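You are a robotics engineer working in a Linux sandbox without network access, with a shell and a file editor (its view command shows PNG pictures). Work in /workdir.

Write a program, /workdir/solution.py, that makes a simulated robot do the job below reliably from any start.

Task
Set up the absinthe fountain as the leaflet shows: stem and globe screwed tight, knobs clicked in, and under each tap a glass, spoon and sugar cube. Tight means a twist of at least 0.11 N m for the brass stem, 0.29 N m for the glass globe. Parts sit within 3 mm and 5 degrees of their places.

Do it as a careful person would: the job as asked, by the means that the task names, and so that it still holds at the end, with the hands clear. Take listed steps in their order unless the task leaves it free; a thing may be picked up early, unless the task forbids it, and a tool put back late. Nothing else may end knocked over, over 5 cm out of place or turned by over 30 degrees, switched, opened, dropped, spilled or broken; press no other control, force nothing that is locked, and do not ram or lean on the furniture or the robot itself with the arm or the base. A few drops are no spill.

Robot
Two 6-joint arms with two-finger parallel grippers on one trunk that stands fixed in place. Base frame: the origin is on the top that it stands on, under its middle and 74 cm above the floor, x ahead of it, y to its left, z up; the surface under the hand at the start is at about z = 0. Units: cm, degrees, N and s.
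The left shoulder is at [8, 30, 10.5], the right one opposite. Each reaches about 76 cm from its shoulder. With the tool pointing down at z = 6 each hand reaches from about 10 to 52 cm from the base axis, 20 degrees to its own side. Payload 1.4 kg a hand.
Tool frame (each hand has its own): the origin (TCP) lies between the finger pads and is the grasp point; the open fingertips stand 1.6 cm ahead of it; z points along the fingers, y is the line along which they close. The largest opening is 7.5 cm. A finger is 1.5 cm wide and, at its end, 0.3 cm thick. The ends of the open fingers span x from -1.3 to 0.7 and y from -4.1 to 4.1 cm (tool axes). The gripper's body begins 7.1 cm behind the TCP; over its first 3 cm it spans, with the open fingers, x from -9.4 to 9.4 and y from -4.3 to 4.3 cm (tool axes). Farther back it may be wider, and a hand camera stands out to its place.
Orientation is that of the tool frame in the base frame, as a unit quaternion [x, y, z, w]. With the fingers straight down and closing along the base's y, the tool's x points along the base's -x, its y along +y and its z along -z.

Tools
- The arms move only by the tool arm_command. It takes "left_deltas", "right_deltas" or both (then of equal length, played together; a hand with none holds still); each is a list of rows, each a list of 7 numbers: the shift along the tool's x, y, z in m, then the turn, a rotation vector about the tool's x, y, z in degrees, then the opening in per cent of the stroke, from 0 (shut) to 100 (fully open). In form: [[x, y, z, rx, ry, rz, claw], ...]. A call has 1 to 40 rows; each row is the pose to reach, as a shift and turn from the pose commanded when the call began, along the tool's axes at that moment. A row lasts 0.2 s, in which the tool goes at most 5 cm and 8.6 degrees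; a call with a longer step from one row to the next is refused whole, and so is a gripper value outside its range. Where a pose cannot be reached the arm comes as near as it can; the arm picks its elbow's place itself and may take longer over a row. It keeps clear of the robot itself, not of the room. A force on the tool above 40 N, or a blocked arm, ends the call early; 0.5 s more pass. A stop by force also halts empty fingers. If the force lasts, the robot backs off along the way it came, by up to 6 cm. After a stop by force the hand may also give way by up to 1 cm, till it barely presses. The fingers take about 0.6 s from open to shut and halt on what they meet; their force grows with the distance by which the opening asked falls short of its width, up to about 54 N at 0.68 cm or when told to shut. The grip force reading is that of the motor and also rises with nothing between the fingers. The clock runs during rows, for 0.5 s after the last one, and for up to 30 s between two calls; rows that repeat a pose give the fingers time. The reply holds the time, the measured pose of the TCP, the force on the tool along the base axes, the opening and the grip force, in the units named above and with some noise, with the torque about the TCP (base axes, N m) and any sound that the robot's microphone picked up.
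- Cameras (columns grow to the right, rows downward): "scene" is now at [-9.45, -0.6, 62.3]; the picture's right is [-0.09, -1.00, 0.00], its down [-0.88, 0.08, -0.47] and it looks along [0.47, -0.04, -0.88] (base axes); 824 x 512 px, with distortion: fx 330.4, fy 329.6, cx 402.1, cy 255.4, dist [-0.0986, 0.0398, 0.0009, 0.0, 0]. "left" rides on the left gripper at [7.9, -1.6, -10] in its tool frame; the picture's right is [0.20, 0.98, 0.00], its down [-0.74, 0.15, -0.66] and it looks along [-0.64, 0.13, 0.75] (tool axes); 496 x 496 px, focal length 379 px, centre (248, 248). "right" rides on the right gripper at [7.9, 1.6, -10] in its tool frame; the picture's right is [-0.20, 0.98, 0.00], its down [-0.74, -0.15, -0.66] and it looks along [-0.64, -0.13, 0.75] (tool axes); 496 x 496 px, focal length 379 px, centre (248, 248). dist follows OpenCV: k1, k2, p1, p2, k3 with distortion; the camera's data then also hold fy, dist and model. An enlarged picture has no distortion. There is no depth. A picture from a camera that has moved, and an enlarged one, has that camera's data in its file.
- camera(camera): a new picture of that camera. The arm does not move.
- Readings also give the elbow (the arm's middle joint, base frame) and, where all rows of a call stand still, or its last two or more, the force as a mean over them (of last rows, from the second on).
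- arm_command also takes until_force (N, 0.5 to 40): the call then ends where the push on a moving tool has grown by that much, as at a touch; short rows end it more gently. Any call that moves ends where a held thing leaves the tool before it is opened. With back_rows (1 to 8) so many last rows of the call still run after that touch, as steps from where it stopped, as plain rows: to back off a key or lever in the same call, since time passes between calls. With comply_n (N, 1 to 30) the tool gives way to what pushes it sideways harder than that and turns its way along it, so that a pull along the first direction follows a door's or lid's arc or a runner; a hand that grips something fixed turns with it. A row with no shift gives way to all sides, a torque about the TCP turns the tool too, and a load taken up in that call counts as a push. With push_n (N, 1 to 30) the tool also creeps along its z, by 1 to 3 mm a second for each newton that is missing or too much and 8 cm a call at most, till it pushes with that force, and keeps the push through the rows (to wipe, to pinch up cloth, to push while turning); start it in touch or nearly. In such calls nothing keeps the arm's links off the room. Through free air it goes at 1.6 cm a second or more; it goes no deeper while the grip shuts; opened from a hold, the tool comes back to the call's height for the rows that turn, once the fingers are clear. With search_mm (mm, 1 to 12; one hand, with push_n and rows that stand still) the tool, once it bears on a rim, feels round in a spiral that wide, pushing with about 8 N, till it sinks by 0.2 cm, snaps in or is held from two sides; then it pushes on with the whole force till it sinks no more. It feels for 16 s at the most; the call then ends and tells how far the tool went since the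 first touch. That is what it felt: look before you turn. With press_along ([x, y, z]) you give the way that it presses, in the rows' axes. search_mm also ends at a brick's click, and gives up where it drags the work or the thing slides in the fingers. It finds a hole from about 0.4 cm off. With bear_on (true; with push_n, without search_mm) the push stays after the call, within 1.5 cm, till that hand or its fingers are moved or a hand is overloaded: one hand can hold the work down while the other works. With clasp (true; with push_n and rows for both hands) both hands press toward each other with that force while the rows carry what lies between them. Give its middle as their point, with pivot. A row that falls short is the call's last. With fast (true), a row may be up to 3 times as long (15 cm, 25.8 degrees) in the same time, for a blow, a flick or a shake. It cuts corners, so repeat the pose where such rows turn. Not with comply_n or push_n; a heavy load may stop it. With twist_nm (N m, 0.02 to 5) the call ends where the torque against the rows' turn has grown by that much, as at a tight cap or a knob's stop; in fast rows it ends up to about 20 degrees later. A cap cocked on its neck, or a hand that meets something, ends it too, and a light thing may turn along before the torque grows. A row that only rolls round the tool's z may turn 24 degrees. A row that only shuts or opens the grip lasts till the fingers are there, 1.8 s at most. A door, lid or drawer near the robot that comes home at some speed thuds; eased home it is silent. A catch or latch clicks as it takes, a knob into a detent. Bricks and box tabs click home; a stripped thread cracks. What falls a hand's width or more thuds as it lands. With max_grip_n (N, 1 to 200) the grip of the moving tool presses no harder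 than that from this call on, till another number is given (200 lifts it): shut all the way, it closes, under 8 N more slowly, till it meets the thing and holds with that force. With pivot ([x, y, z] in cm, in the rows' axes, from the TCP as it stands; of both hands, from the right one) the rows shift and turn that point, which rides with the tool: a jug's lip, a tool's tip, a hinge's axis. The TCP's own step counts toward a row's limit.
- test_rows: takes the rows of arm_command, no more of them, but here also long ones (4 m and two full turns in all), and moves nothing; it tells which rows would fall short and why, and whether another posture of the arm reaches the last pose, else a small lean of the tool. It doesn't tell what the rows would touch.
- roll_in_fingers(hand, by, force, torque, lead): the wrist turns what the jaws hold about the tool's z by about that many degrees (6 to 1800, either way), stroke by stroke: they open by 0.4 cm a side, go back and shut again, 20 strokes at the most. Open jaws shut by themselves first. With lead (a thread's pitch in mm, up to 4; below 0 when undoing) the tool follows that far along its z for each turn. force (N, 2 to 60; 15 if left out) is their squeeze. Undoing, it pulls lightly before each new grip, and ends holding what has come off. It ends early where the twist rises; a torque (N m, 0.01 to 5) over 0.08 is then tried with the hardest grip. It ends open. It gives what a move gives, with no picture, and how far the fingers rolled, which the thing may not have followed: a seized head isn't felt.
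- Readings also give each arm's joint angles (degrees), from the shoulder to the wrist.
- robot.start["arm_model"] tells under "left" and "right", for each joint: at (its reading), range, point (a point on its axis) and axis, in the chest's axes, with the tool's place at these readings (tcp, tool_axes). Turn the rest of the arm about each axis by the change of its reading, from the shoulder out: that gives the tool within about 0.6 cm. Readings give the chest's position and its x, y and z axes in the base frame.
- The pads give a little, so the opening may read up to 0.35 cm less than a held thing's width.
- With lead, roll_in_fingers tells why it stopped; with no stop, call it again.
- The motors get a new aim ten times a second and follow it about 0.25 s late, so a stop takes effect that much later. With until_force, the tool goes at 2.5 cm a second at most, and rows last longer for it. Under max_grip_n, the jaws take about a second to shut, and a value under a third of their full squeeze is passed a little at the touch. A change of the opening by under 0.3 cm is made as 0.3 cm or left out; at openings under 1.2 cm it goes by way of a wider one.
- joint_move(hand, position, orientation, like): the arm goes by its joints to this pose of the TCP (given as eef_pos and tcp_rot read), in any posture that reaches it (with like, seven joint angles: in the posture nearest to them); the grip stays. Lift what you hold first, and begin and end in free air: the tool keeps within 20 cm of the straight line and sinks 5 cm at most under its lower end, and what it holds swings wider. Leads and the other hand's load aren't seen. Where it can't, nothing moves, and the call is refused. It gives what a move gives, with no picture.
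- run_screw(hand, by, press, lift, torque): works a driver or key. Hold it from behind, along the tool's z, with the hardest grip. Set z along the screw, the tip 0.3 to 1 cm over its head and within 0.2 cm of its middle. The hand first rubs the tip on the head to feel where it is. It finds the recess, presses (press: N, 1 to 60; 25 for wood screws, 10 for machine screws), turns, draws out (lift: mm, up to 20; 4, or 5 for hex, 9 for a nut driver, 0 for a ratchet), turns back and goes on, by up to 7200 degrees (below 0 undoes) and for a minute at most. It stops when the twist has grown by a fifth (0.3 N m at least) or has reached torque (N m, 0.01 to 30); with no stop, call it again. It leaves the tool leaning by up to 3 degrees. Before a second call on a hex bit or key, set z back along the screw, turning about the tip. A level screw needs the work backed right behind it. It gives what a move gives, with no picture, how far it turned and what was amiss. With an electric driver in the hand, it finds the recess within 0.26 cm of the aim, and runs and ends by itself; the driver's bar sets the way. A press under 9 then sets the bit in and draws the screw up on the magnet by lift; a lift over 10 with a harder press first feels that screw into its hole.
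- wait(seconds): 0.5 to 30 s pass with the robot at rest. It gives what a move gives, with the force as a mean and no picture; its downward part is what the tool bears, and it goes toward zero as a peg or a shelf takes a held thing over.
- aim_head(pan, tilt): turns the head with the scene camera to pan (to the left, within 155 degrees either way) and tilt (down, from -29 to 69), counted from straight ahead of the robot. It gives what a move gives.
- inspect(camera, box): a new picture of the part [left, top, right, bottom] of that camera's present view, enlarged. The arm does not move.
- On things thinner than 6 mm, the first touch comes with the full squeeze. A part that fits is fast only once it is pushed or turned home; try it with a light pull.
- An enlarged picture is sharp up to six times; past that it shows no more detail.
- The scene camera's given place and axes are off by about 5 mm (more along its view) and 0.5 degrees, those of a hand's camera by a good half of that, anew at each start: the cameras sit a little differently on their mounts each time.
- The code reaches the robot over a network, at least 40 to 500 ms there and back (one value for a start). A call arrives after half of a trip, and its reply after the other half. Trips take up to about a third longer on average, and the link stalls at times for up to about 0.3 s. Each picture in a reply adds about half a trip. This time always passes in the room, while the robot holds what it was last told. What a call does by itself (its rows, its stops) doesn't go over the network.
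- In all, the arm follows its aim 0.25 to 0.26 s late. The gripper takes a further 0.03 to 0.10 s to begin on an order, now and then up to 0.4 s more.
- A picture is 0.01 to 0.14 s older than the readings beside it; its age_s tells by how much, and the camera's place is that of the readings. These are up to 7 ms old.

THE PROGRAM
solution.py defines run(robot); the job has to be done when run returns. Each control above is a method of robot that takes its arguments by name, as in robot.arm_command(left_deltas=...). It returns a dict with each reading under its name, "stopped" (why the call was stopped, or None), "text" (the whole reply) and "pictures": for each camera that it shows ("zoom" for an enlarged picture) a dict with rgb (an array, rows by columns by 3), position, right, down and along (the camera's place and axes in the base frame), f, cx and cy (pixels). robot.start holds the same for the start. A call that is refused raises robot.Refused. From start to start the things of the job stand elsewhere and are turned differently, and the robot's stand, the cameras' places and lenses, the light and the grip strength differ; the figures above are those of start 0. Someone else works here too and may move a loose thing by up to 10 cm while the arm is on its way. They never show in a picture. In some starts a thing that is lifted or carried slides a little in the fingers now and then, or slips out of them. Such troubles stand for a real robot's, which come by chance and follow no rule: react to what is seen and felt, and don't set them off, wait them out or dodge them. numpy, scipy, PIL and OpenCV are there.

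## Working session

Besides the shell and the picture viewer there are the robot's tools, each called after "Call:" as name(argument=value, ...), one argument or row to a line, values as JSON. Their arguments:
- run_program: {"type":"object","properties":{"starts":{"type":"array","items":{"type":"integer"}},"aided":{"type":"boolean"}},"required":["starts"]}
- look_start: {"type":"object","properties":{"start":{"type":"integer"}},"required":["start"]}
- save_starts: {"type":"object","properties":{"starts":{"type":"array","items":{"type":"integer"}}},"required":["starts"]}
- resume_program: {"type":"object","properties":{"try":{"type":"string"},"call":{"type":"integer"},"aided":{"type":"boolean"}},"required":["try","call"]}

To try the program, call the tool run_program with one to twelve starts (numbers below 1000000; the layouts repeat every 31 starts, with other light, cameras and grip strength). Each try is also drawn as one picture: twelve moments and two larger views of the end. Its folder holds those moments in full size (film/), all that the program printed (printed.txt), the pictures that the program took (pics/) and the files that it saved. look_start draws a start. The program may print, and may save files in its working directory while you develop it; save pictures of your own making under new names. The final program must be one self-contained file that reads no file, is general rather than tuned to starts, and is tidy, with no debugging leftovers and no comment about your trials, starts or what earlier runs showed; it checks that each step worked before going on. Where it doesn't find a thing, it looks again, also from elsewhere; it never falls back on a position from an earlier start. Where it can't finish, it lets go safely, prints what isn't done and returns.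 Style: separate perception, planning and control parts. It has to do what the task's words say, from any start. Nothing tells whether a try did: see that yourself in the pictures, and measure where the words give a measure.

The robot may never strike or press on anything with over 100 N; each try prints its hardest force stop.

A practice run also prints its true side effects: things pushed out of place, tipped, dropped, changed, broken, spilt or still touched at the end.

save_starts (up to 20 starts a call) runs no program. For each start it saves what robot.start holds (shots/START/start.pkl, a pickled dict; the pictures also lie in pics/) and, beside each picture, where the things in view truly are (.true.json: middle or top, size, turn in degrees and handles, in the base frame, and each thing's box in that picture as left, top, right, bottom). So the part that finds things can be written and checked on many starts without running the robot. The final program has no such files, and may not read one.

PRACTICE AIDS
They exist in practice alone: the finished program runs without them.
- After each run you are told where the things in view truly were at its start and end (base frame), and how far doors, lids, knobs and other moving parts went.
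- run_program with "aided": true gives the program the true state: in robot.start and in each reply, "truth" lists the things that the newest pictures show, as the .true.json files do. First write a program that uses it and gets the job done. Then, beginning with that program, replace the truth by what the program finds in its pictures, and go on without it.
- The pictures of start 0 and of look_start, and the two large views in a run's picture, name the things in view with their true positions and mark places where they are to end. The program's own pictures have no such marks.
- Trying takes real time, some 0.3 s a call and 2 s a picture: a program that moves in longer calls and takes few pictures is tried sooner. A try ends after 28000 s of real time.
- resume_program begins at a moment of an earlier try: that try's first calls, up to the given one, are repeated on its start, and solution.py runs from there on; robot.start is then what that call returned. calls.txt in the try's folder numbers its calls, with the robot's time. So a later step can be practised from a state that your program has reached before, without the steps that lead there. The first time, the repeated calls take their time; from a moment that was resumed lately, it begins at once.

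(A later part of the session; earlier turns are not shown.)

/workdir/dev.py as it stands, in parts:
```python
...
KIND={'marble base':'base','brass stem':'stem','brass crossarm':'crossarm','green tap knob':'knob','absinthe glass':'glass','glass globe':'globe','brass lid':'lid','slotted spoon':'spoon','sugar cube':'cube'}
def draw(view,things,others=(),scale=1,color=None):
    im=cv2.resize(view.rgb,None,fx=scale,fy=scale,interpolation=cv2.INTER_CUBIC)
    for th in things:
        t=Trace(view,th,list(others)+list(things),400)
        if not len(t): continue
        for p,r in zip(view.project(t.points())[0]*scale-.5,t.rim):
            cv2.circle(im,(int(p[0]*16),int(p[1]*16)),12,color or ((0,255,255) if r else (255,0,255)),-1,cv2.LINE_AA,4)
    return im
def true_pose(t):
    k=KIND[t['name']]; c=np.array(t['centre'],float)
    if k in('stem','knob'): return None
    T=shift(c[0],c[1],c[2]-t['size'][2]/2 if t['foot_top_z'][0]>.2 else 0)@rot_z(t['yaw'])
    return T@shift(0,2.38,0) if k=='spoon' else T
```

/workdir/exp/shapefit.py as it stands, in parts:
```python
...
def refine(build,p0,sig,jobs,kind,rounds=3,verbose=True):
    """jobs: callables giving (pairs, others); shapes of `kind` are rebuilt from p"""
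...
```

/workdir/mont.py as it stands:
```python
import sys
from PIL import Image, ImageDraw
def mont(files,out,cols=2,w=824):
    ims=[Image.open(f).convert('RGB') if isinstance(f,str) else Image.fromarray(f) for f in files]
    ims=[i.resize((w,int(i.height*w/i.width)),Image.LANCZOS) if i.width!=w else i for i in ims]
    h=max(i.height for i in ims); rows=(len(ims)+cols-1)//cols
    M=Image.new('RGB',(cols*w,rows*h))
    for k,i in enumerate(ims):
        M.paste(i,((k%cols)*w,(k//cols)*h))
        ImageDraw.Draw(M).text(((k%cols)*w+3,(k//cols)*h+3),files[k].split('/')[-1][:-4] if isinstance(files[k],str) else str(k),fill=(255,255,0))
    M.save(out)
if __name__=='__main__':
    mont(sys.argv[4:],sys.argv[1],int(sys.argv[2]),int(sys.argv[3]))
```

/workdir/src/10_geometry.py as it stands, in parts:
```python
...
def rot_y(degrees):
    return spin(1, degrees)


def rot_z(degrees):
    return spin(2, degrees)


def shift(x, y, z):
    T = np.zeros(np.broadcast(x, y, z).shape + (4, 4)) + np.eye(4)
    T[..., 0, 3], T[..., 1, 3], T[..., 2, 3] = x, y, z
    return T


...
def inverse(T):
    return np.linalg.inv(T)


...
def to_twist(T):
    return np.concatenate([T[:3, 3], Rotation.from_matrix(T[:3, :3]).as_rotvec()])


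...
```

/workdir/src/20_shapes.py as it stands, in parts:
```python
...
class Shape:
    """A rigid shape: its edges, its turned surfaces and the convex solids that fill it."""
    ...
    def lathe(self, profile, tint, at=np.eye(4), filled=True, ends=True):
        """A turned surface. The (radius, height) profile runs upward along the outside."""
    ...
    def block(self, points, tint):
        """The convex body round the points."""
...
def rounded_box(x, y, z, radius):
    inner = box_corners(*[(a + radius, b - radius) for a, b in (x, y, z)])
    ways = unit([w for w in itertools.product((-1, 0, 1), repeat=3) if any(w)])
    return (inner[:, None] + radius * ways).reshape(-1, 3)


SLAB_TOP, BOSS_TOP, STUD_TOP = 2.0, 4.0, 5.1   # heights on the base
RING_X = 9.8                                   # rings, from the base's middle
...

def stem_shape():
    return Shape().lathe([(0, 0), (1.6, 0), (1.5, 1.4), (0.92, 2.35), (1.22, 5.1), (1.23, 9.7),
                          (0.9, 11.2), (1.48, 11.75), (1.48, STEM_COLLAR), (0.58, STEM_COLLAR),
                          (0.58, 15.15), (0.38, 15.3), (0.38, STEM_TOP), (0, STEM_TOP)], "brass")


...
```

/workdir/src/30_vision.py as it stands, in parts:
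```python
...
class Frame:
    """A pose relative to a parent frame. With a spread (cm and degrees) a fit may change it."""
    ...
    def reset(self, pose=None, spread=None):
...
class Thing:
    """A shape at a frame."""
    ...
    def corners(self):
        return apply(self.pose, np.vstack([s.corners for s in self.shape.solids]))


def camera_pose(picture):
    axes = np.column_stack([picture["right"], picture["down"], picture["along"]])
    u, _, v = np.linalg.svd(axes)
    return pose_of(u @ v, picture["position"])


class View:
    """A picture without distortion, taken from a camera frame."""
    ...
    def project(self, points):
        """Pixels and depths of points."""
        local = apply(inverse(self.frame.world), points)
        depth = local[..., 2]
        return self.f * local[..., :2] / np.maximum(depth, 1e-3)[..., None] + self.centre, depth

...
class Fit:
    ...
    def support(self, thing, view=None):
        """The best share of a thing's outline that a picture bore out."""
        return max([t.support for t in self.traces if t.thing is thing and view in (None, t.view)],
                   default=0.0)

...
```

View /workdir/pics/lf.png

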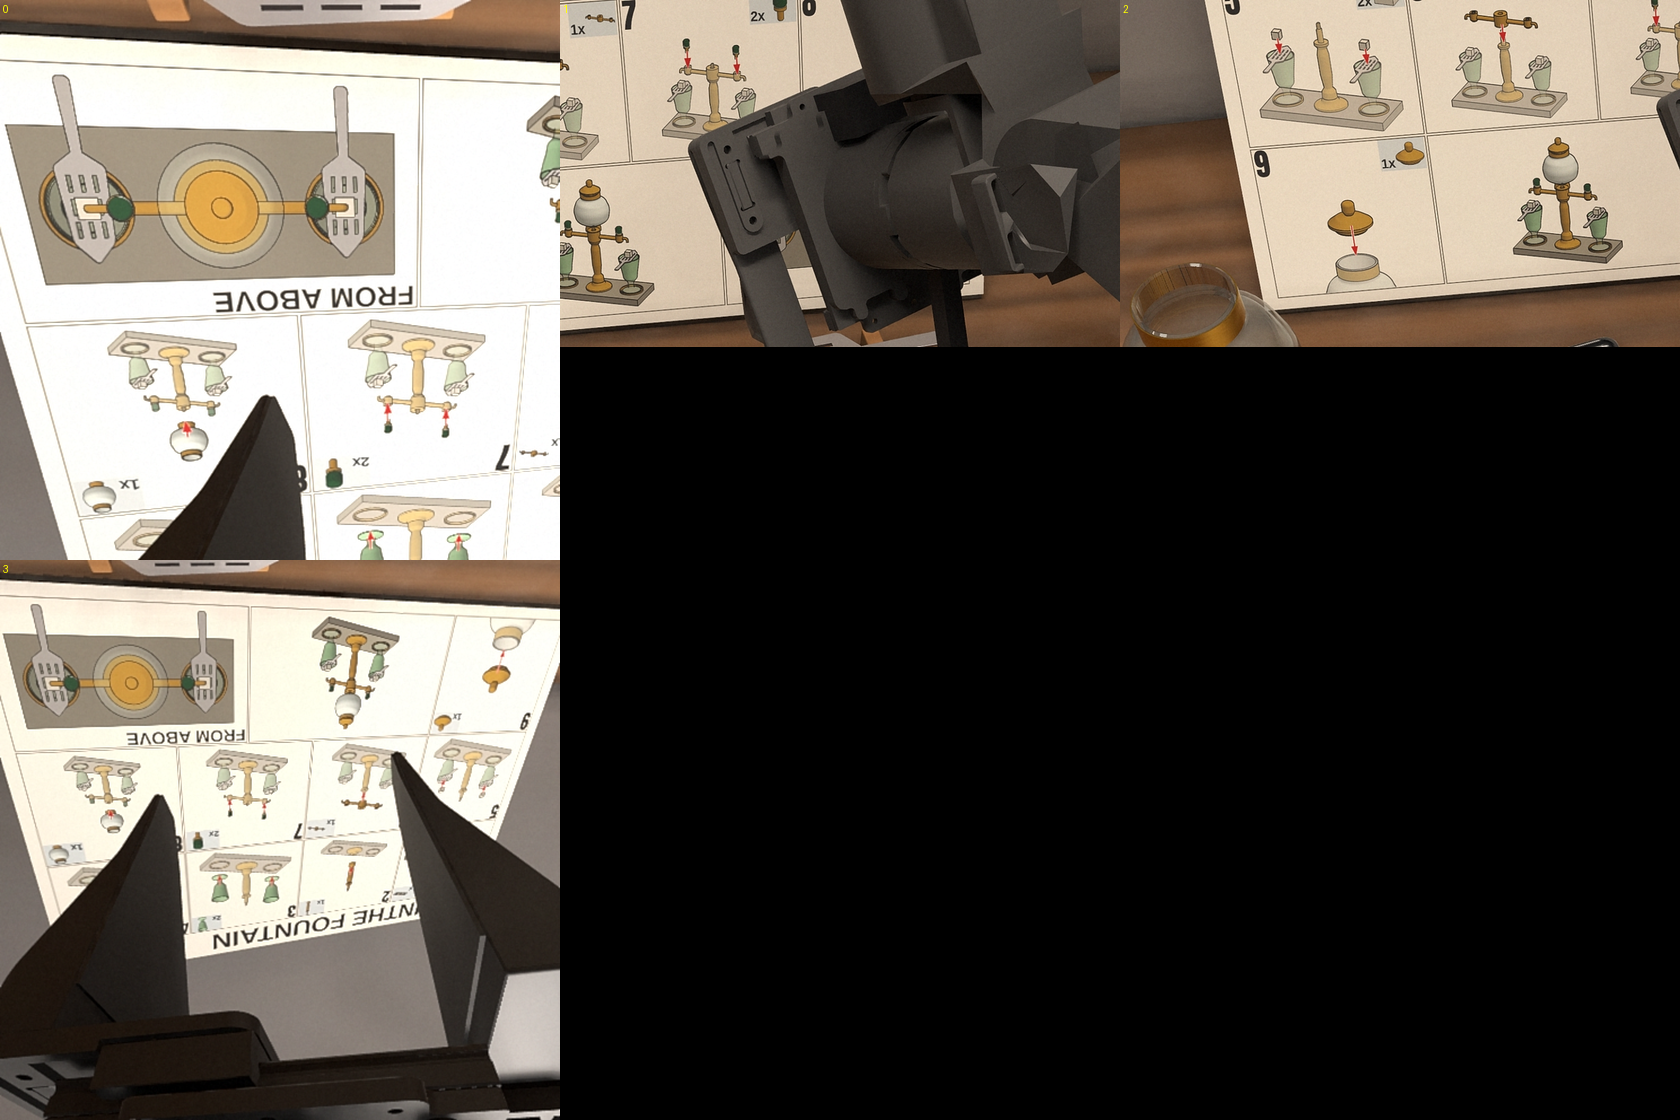

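```bash
cd /workdir; python - <<'E'
import re
s=open('src/20_shapes.py').read()
a=s.index('SLAB_TOP, BOSS_TOP'); b=s.index('def stem_shape')
s=s[:a]+'''SLAB_TOP, BOSS_TOP, STUD_TOP = 2.1, 4.0, 5.1   # heights on the base
RING_X = 9.8                                   # rings, from the base's middle
STEM_COLLAR, STEM_TOP = 12.3, 16.3
HUB_HEIGHT, SOCKET_X, SOCKET_TOP = 3.0, 7.5, 2.5
KNOB_PIN = 1.4
GLASS_HEIGHT, GLOBE_HEIGHT, LID_PLUG = 10.0, 11.2, 0.6
SPOON_THICKNESS, CUBE_SIZE = 0.2, 1.6
REST_HEIGHT, DISH_FLOOR = 1.6, 0.4


def base_shape():
    top = SLAB_TOP
    shape = Shape(0.2).block(rounded_box((-14, 14), (-5.75, 5.75), (0.3, top), 0.2), "white")
    shape.lathe([(0, top), (3.58, top), (3.58, 2.4), (1.82, 3.18), (1.6, BOSS_TOP), (0, BOSS_TOP)], "brass")
    shape.lathe([(0.35, BOSS_TOP), (0.35, STUD_TOP), (0, STUD_TOP)], "brass")
    for x in (-RING_X, RING_X):
        shape.lathe([(2.9, top), (3.2, top), (3.2, 2.5), (2.9, 2.5), (2.9, top), (3.2, top)], "brass",
                    shift(x, 0, 0), filled=False)
    return shape


'''+s[b:]
open('src/20_shapes.py','w').write(s)
E
cat > exp/f3.py <<'E'
from dev import *
def lying(t):
    k=KIND[t['name']]; L={'stem':16.3,'knob':3.6}[k]
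    return shift(*t['centre'])@rot_z(t['yaw'])@rot_y(t['tilt'])@shift(0,0,-L/2)
ims=[]
for s in (3,10):
    truth,scene,heads,out=pickle.load(open(f'runs/006_start{s}/out.pkl','rb'))
    base=Thing('base',Frame(true_pose(truth[0])))
    C0=camera_pose(scene[0]); F=Frame(C0,(.8,.8))
    v=lambda z: View(z,Frame(inverse(C0)@camera_pose(z),None,F))
    Fit([(v(scene[1]),base)])
    print(to_twist(inverse(C0)@F.pose)*[1,1,1,57,57,57])
    ts=[t for t in truth if t['name'].split()[-1] in ('stem','crossarm','lid','globe','glass','spoon','knob','rest','dish')]
    for t,z in zip(ts,scene[3:]):
        if t['name'] not in KIND: continue
        print(t)
        if KIND[t['name']] in ('stem','knob'): ims.append(draw(v(z),[Thing(KIND[t['name']],Frame(lying(t)))]))
mont(ims,'pics/a.png',3,560)
E
python exp/f3.py
```

```text
[ 0.08  0.25 -0.86  0.51 -0.28  0.21]
{'name': 'brass crossarm', 'centre': [34.8, -46.6, 1.5], 'size': [20.3, 3.2, 3.0], 'yaw': 7.0, 'tilt': 0, 'foot_top_z': [0.0, 3.0]}
{'name': 'brass lid', 'centre': [36.7, 31.8, 1.9], 'size': [5.6, 5.6, 3.8], 'yaw': 31.0, 'tilt': 0, 'foot_top_z': [0.0, 3.8]}
{'name': 'absinthe glass', 'centre': [25.1, 15.1, 5.0], 'size': [5.8, 5.8, 10.0], 'yaw': 17.0, 'tilt': 0, 'foot_top_z': [0.0, 10.1]}
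{'name': 'slotted spoon', 'centre': [42.9, -18.2, 1.7], 'size': [3.6, 13.1, 0.2], 'yaw': 5.0, 'tilt': 0, 'foot_top_z': [1.6, 1.8]}
{'name': 'absinthe glass', 'centre': [25.8, 34.2, 5.0], 'size': [5.8, 5.8, 10.0], 'yaw': 7.0, 'tilt': 0, 'foot_top_z': [0.0, 10.1]}
{'name': 'slotted spoon', 'centre': [48.7, -17.7, 1.7], 'size': [3.6, 13.1, 0.2], 'yaw': 5.0, 'tilt': 0, 'foot_top_z': [1.6, 1.8]}
{'name': 'brass stem', 'centre': [22.6, -20.9, 1.5], 'size': [3.2, 3.2, 16.3], 'yaw': 87.0, 'tilt': 90, 'foot_top_z': [-0.1, 3.2]}
{'name': 'green tap knob', 'centre': [15.5, -10.3, 0.9], 'size': [1.8, 1.8, 3.6], 'yaw': -121.0, 'tilt': 93, 'foot_top_z': [-0.2, 2.0]}
{'name': 'green tap knob', 'centre': [26.3, -35.9, 0.9], 'size': [1.8, 1.8, 3.6], 'yaw': -55.0, 'tilt': 93, 'foot_top_z': [-0.2, 2.0]}
{'name': 'glass globe', 'centre': [45.7, 15.4, 5.6], 'size': [9.6, 9.6, 11.2], 'yaw': 15.0, 'tilt': 0, 'foot_top_z': [0.0, 11.2]}
[ 0.31  0.1   0.96 -0.09  0.09 -0.22]
{'name': 'brass crossarm', 'centre': [47.0, -32.7, 1.5], 'size': [20.3, 3.2, 3.0], 'yaw': 170.0, 'tilt': 0, 'foot_top_z': [0.0, 3.0]}
{'name': 'brass lid', 'centre': [43.5, 20.7, 1.9], 'size': [5.6, 5.6, 3.8], 'yaw': 91.0, 'tilt': 0, 'foot_top_z': [0.0, 3.8]}
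{'name': 'absinthe glass', 'centre': [24.0, 23.9, 5.0], 'size': [5.8, 5.8, 10.0], 'yaw': 120.0, 'tilt': 0, 'foot_top_z': [0.0, 10.1]}
{'name': 'slotted spoon', 'centre': [43.3, -10.0, 1.7], 'size': [3.6, 13.1, 0.2], 'yaw': -1.0, 'tilt': 0, 'foot_top_z': [1.6, 1.8]}
{'name': 'absinthe glass', 'centre': [10.1, 7.9, 5.0], 'size': [5.8, 5.8, 10.0], 'yaw': -110.0, 'tilt': 0, 'foot_top_z': [0.0, 10.1]}
{'name': 'slotted spoon', 'centre': [49.1, -10.1, 1.7], 'size': [3.6, 13.1, 0.2], 'yaw': -1.0, 'tilt': 0, 'foot_top_z': [1.6, 1.8]}
{'name': 'brass stem', 'centre': [15.1, -12.8, 1.5], 'size': [3.2, 3.2, 16.3], 'yaw': -98.0, 'tilt': 90, 'foot_top_z': [-0.1, 3.2]}
{'name': 'green tap knob', 'centre': [29.6, -29.3, 0.9], 'size': [1.8, 1.8, 3.6], 'yaw': 84.0, 'tilt': 93, 'foot_top_z': [-0.2, 2.0]}
{'name': 'green tap knob', 'centre': [25.3, -17.6, 0.9], 'size': [1.8, 1.8, 3.6], 'yaw': 167.0, 'tilt': 93, 'foot_top_z': [-0.2, 2.0]}
{'name': 'glass globe', 'centre': [25.1, 36.0, 5.6], 'size': [9.6, 9.6, 11.2], 'yaw': 16.0, 'tilt': 0, 'foot_top_z': [0.0, 11.2]}
```

View /workdir/pics/a.png

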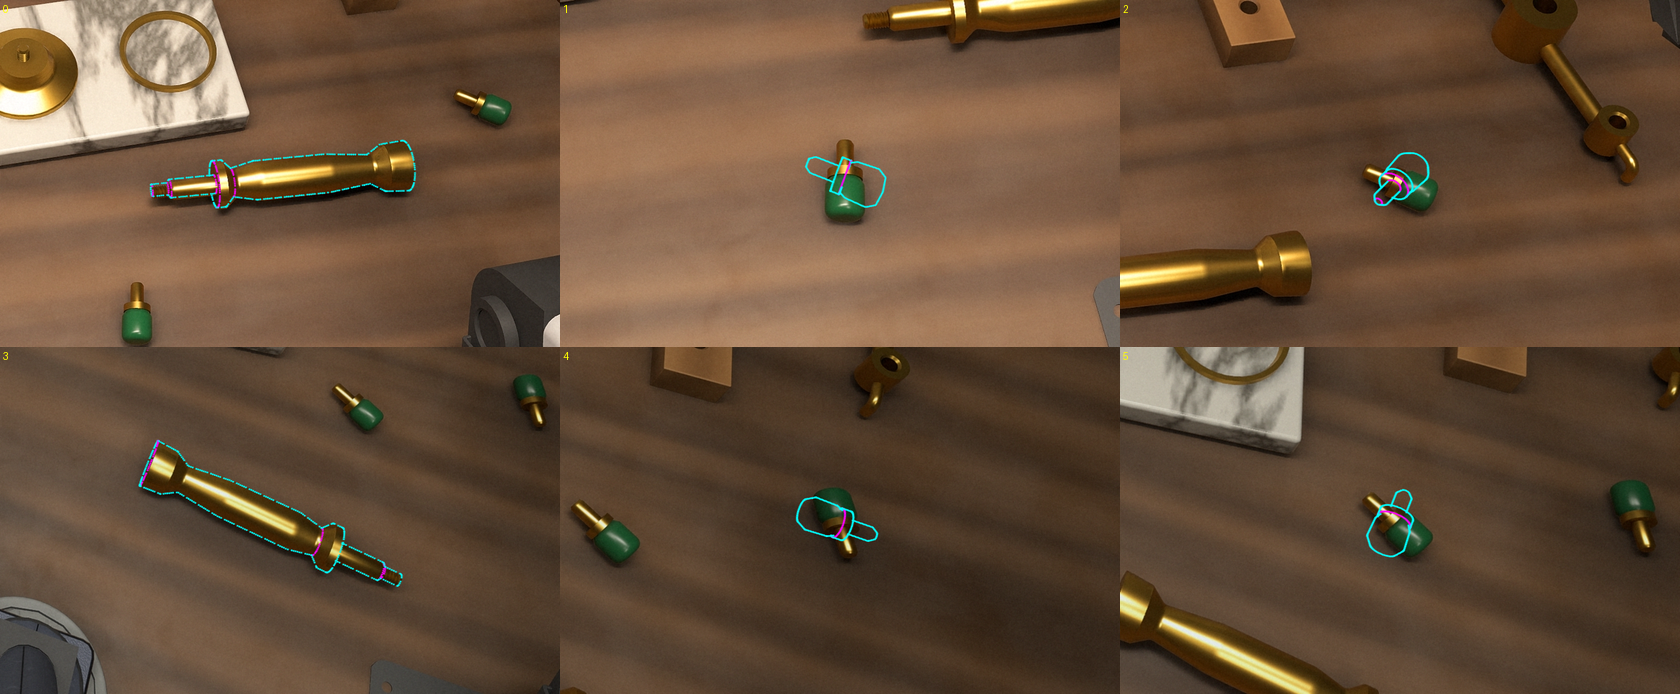

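```bash
cd /workdir; cat > exp/f4.py <<'E'
from shapefit import *
import sys
def lying(t,yaw=None):
    k=KIND[t['name']]; L={'stem':16.3,'knob':3.6}[k]
    return shift(*t['centre'])@rot_z(t['yaw'] if yaw is None else yaw)@rot_y(t['tilt'])@shift(0,0,-L/2)
def jobs_for(kind):
    jobs=[]
    for s in (3,10,1):
        truth,scene,heads,out=pickle.load(open(f'runs/006_start{s}/out.pkl','rb'))
        base=Thing('base',Frame(true_pose(truth[0])))
        C0=camera_pose(scene[0]); F=Frame(C0,(.8,.8))
        v=lambda z: View(z,Frame(inverse(C0)@camera_pose(z),None,F))
        Fit([(v(scene[1]),base)]); F.reset(F.pose,F.posterior+np.diag([.01]*3+[1e-6]*3))
        ts=[t for t in truth if t['name'].split()[-1] in ('stem','crossarm','lid','globe','glass','spoon','knob','rest','dish')]
        for t,z in zip(ts,scene[3:]):
            if KIND.get(t['name'])!=kind: continue
            V=v(z)
            if kind=='knob':
                best=None
                for yaw in range(0,360,30):
                    th=Thing(kind,Frame(np.eye(4),(.06,.06,.06,12,2,.001),Frame(lying(t,yaw)@shift(0,0,1.8))))
                    th.frame=Frame(shift(0,0,-1.8),None,th.frame); P=F.pose
                    sp=Fit([(V,th)]).support(th); F.pose=P
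                    if best is None or sp>best[0]: best=(sp,th)
                th=best[1]; th.frame.parent.reset(th.frame.parent.pose,(.06,.06,.06,12,2,.001))
            elif kind=='stem': th=Thing(kind,Frame(shift(0,0,-8.15),None,Frame(lying(t)@shift(0,0,8.15),(.04,.04,.04,.5,.5,.001))))
            else: th=Thing(kind,Frame(true_pose(t),(.04,.04,.01,.01,.01,.4)))
            jobs.append(([(V,th)],[]))
    out,lf=pickle.load(open('runs/008_start3/out.pkl','rb'))
    for t,cc,z in out:
        if KIND.get(t['name'])==kind:
            jobs.append(([(View(z,Frame(camera_pose(z),(.6,2.5))),Thing(kind,Frame(true_pose(t))))],[]))
    return jobs
def show(jobs,kind,name):
    ims=[]
    for pairs,_ in jobs:
        V,th=pairs[0]; im=draw(V,[th],scale=2); px=V.project(th.corners())[0]*2; lo=np.maximum(px.min(0)-20,0).astype(int); hi=(px.max(0)+20).astype(int)
        im=im[lo[1]:hi[1],lo[0]:hi[0]]; m=max(im.shape); c=np.zeros((m,m,3),np.uint8); c[:im.shape[0],:im.shape[1]]=im; ims.append(c)
    mont(ims,name,4,420)
if __name__=='__main__':
    def stem(p):
        return Shape().lathe([(0, 0), (p[0], 0), (p[1], p[2]), (p[3], p[4]), (p[5], p[6]), (p[7], p[8]),(p[9], p[10]), (p[11], p[12]), (p[11], p[13]), (p[14], p[13]),(p[14], p[15]), (p[16], p[15]+.15), (p[16], 16.3), (0, 16.3)], "brass")
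    p0=np.array([1.6,1.5,1.4,.92,2.35,1.22,5.1,1.23,9.7,.9,11.2,1.48,11.75,12.3,.58,15.15,.38])
    J=jobs_for('stem'); refine(stem,p0,.2,J,'stem',4)
    def knob(p):
        s=Shape(0.06)
        s.lathe([(0, 0), (p[0], 0), (p[1], p[2]), (p[1], p[3]), (p[4], p[3]), (p[4], p[5]),(p[6], p[5])], "brass")
        return s.lathe([(p[6], p[5]), (p[7], p[8]), (p[9], p[10]), (p[11], p[12]), (0, 3.6)], "green")
    p0=np.array([.2,.38,.25,1.4,.8,1.8,.7,.85,2.1,.9,3.1,.65,3.5])
    J2=jobs_for('knob'); refine(knob,p0,.15,J2,'knob',4); show(J[:2]+J2,'', 'pics/a.png')
E
cd exp; cd ..; PYTHONPATH=$PYTHONPATH:exp python exp/f4.py
```

```text
stem 3 support 0.80 [ 1.55  1.48  1.34  0.89  2.27  1.22  5.09  1.2   9.5   0.89 11.13  1.46 11.77 12.27  0.57 15.1   0.35]
stem 3 support 0.86 [ 1.56  1.48  1.34  0.89  2.26  1.22  5.07  1.2   9.5   0.88 11.1   1.46 11.76 12.26  0.56 15.08  0.35]
stem 3 support 0.87 [ 1.56  1.48  1.35  0.88  2.23  1.22  5.08  1.2   9.51  0.88 11.07  1.46 11.77 12.25  0.56 15.07  0.34]
stem 3 support 0.87 [ 1.56  1.48  1.35  0.88  2.25  1.22  5.07  1.2   9.53  0.87 11.05  1.46 11.77 12.25  0.57 15.07  0.34]
  sd [0.02 0.03 0.06 0.02 0.05 0.01 0.14 0.01 0.11 0.02 0.02 0.01 0.04 0.02 0.01 0.02 0.01]
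knob 6 support 0.79 [0.25 0.38 0.19 1.41 0.77 1.82 0.69 0.86 2.14 0.86 3.18 0.69 3.54]
knob 6 support 0.85 [0.26 0.38 0.17 1.4  0.78 1.82 0.69 0.86 2.15 0.86 3.26 0.67 3.55]
knob 6 support 0.85 [0.27 0.38 0.17 1.4  0.78 1.81 0.69 0.86 2.14 0.85 3.29 0.65 3.55]
knob 6 support 0.85 [0.28 0.38 0.17 1.4  0.77 1.82 0.69 0.86 2.15 0.85 3.3  0.65 3.54]
  sd [0.01 0.   0.03 0.01 0.01 0.01 0.02 0.01 0.03 0.01 0.02 0.02 0.01]
```

View /workdir/pics/a.png

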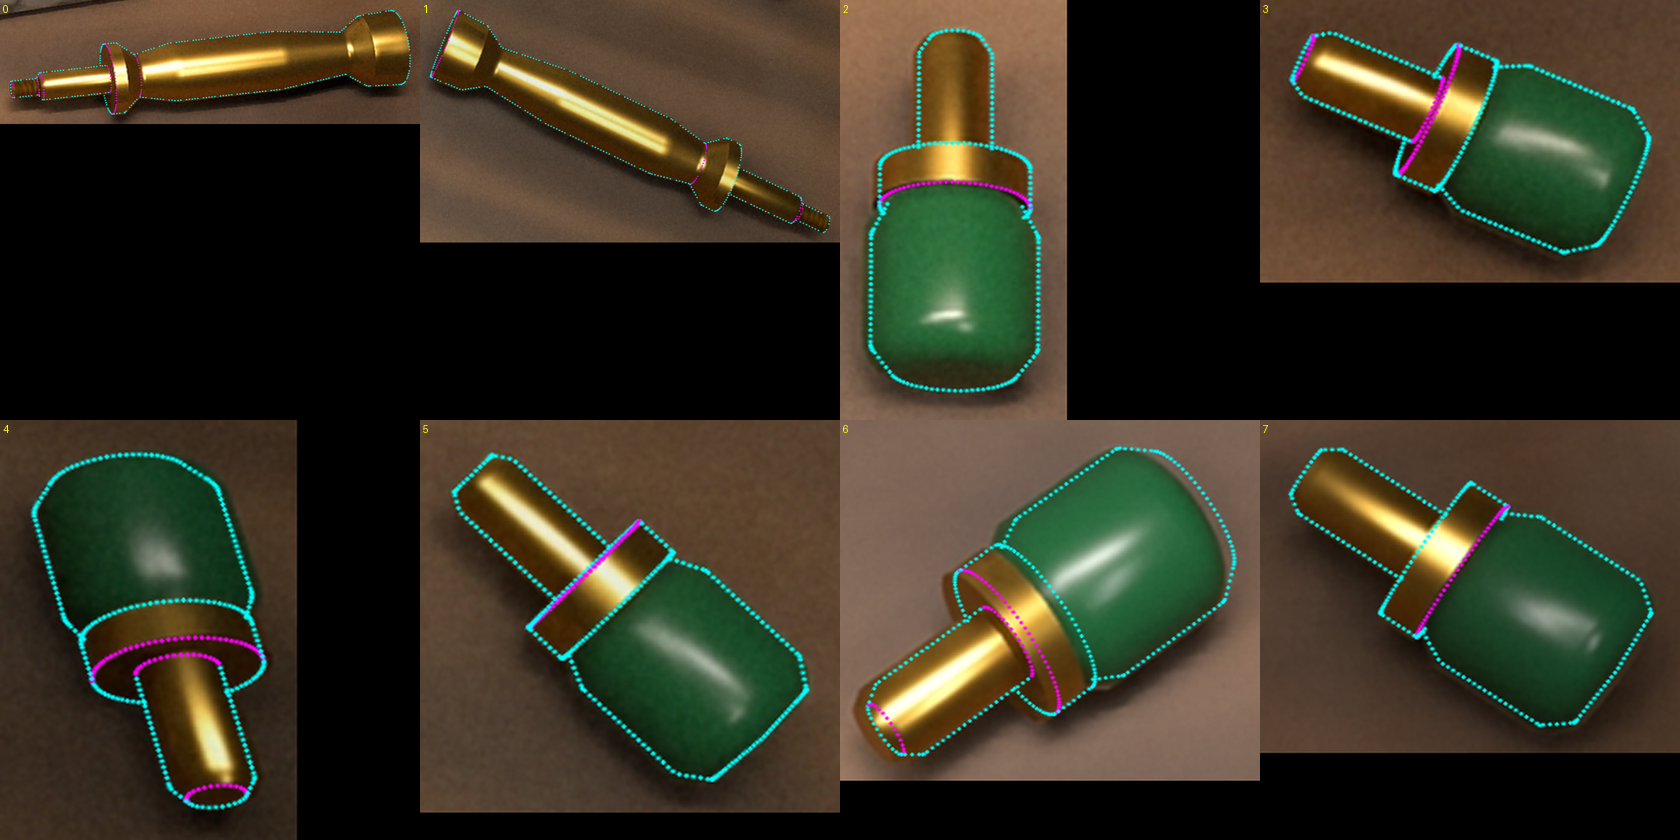

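```bash
cd /workdir; cat > exp/f5.py <<'E'
from f4 import *
def crossarm(p):
    hr,bore,sx,sr,sz0,sz1,sb,sb0,tz,tr,hole,spr,spz=p
    shape = Shape().lathe([(0, 0), (hr, 0), (hr, 3), (bore, 3),(bore,2)], "brass")
    for turn in (rot_z(0), rot_z(180)):
        socket = turn @ shift(sx, 0, 0)
        shape.lathe([(0, sb0), (sb, sb0), (sr, sz0), (sr, sz1), (hole, sz1),(hole,2)], "brass", socket)
        tube = turn @ shift(0, 0, tz) @ rot_y(90)
        shape.lathe([(tr, 1.6), (tr, sx - 1)], "brass", tube, ends=False)
        shape.lathe([(spr, sx + 1), (spr, 9.4)], "brass", tube, ends=False)
        shape.lathe([(0, spz), (spr, spz), (spr, 1.1)], "brass", turn @ shift(RING_X, 0, 0))
    return shape
J=jobs_for('crossarm'); refine(crossarm,np.array([1.6,.65,7.5,1,.6,2.5,.6,.2,1.5,.48,.5,.3,.5]),.2,J,'crossarm',4)
def glass(p):
    return Shape().lathe([(0, 0), (p[0], 0), (p[0], p[1]), (p[2], p[3]), (p[4], p[5]), (p[6], 3.3),(p[7], 4.1), (p[8], 5.5), (p[9], 7.8), (p[10], 10),(0, 10)], "green")
J2=jobs_for('glass'); refine(glass,np.array([2.5,.25,.8,1,.72,2.7,1.1,1.75,2.1,2.5,2.9]),.2,J2,'glass',4)
show(J+J2,'','pics/a.png')
def globe(p):
    shape = Shape().lathe([(0, 0), (p[0], 0), (p[1], p[2]), (1.5, p[2])], "brass")
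    shape.lathe([(p[1], p[2]), (p[3], 2.2),(p[4],2.9), (p[5], 3.6), (p[6],4.5),(p[7], 5.4),(p[8],6.3), (p[9], 7.2),(p[10],7.9), (p[11], 8.5), (p[12], p[13]),(p[12], p[14])], "clear")
    return shape.lathe([(2.5, p[14]), (p[15], p[14]), (p[15], p[16]), (0, p[16])], "brass")
J=jobs_for('globe'); refine(globe,np.array([2.2,1.9,1.6,3.3,3.95,4.4,4.7,4.8,4.72,4.5,4.1,3.6,2.6,9.2,9.7,2.72,11.2]),.25,J,'globe',4)
def lid(p):
    return Shape(0.1).lathe([(0, 0), (p[0], 0), (p[0], p[1]), (p[2], p[1]), (p[2], p[3]),(p[4], 1.7), (p[5], p[6]), (p[7], p[8]), (p[9], p[10]), (p[11], 3.8), (0, 3.8)],"brass")
J2=jobs_for('lid'); refine(lid,np.array([2.2,.6,2.8,.9,1.7,.55,2.1,.78,2.6,.8,3.4,.5]),.2,J2,'lid',4)
show(J+J2,'','pics/b.png')
E
PYTHONPATH=$PYTHONPATH:exp python exp/f5.py
```

```text
crossarm 4 support 0.53 [1.65 0.6  7.53 0.98 0.67 2.45 0.55 0.17 1.4  0.48 0.47 0.27 0.48]
crossarm 4 support 0.69 [1.67 0.61 7.53 0.98 0.67 2.42 0.48 0.12 1.33 0.48 0.45 0.28 0.46]
crossarm 4 support 0.72 [1.67 0.61 7.53 0.98 0.63 2.39 0.49 0.13 1.28 0.48 0.44 0.28 0.47]
crossarm 4 support 0.75 [1.67 0.6  7.53 0.98 0.6  2.38 0.54 0.21 1.24 0.48 0.44 0.27 0.44]
  sd [0.01 0.02 0.01 0.01 0.03 0.01 0.09 0.07 0.01 0.   0.02 0.01 0.04]
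glass 7 support 0.68 [2.47 0.26 0.77 0.95 0.73 2.55 1.14 1.77 2.11 2.48 2.9 ]
glass 7 support 0.71 [2.47 0.28 0.76 0.93 0.73 2.52 1.15 1.8  2.11 2.49 2.9 ]
glass 7 support 0.71 [2.47 0.29 0.75 0.93 0.73 2.51 1.14 1.85 2.1  2.49 2.9 ]
glass 7 support 0.75 [2.47 0.29 0.76 0.92 0.72 2.52 1.18 1.89 2.1  2.5  2.9 ]
  sd [0.   0.01 0.01 0.02 0.02 0.07 0.03 0.01 0.01 0.01 0.  ]
globe 4 support 0.61 [ 2.16  1.9   1.6   3.17  3.94  4.35  4.65  4.76  4.7   4.42  4.1   3.48  2.55  9.18  9.67  2.68 11.16]
globe 4 support 0.66 [ 2.14  1.9   1.6   3.11  3.93  4.32  4.63  4.76  4.71  4.4   4.11  3.46  2.55  9.19  9.68  2.68 11.15]
globe 4 support 0.67 [ 2.13  1.9   1.6   3.06  3.92  4.31  4.61  4.75  4.72  4.4   4.13  3.48  2.54  9.21  9.69  2.68 11.17]
globe 4 support 0.67 [ 2.11  1.9   1.6   3.09  3.91  4.3   4.59  4.76  4.72  4.4   4.14  3.5   2.54  9.22  9.71  2.68 11.18]
  sd [0.03 0.25 0.25 0.11 0.03 0.02 0.02 0.01 0.01 0.02 0.02 0.06 0.01 0.03 0.03 0.01 0.03]
lid 4 support 0.67 [2.22 0.66 2.81 0.97 1.72 0.55 2.14 0.77 2.57 0.76 3.45 0.52]
lid 4 support 0.73 [2.23 0.69 2.81 1.   1.71 0.53 2.13 0.78 2.56 0.74 3.48 0.53]
lid 4 support 0.73 [2.23 0.71 2.81 1.02 1.69 0.5  2.11 0.78 2.56 0.74 3.5  0.54]
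lid 4 support 0.73 [2.22 0.74 2.8  1.04 1.71 0.48 2.12 0.78 2.56 0.74 3.51 0.54]
  sd [0.02 0.01 0.01 0.02 0.06 0.06 0.07 0.01 0.04 0.02 0.05 0.01]
```

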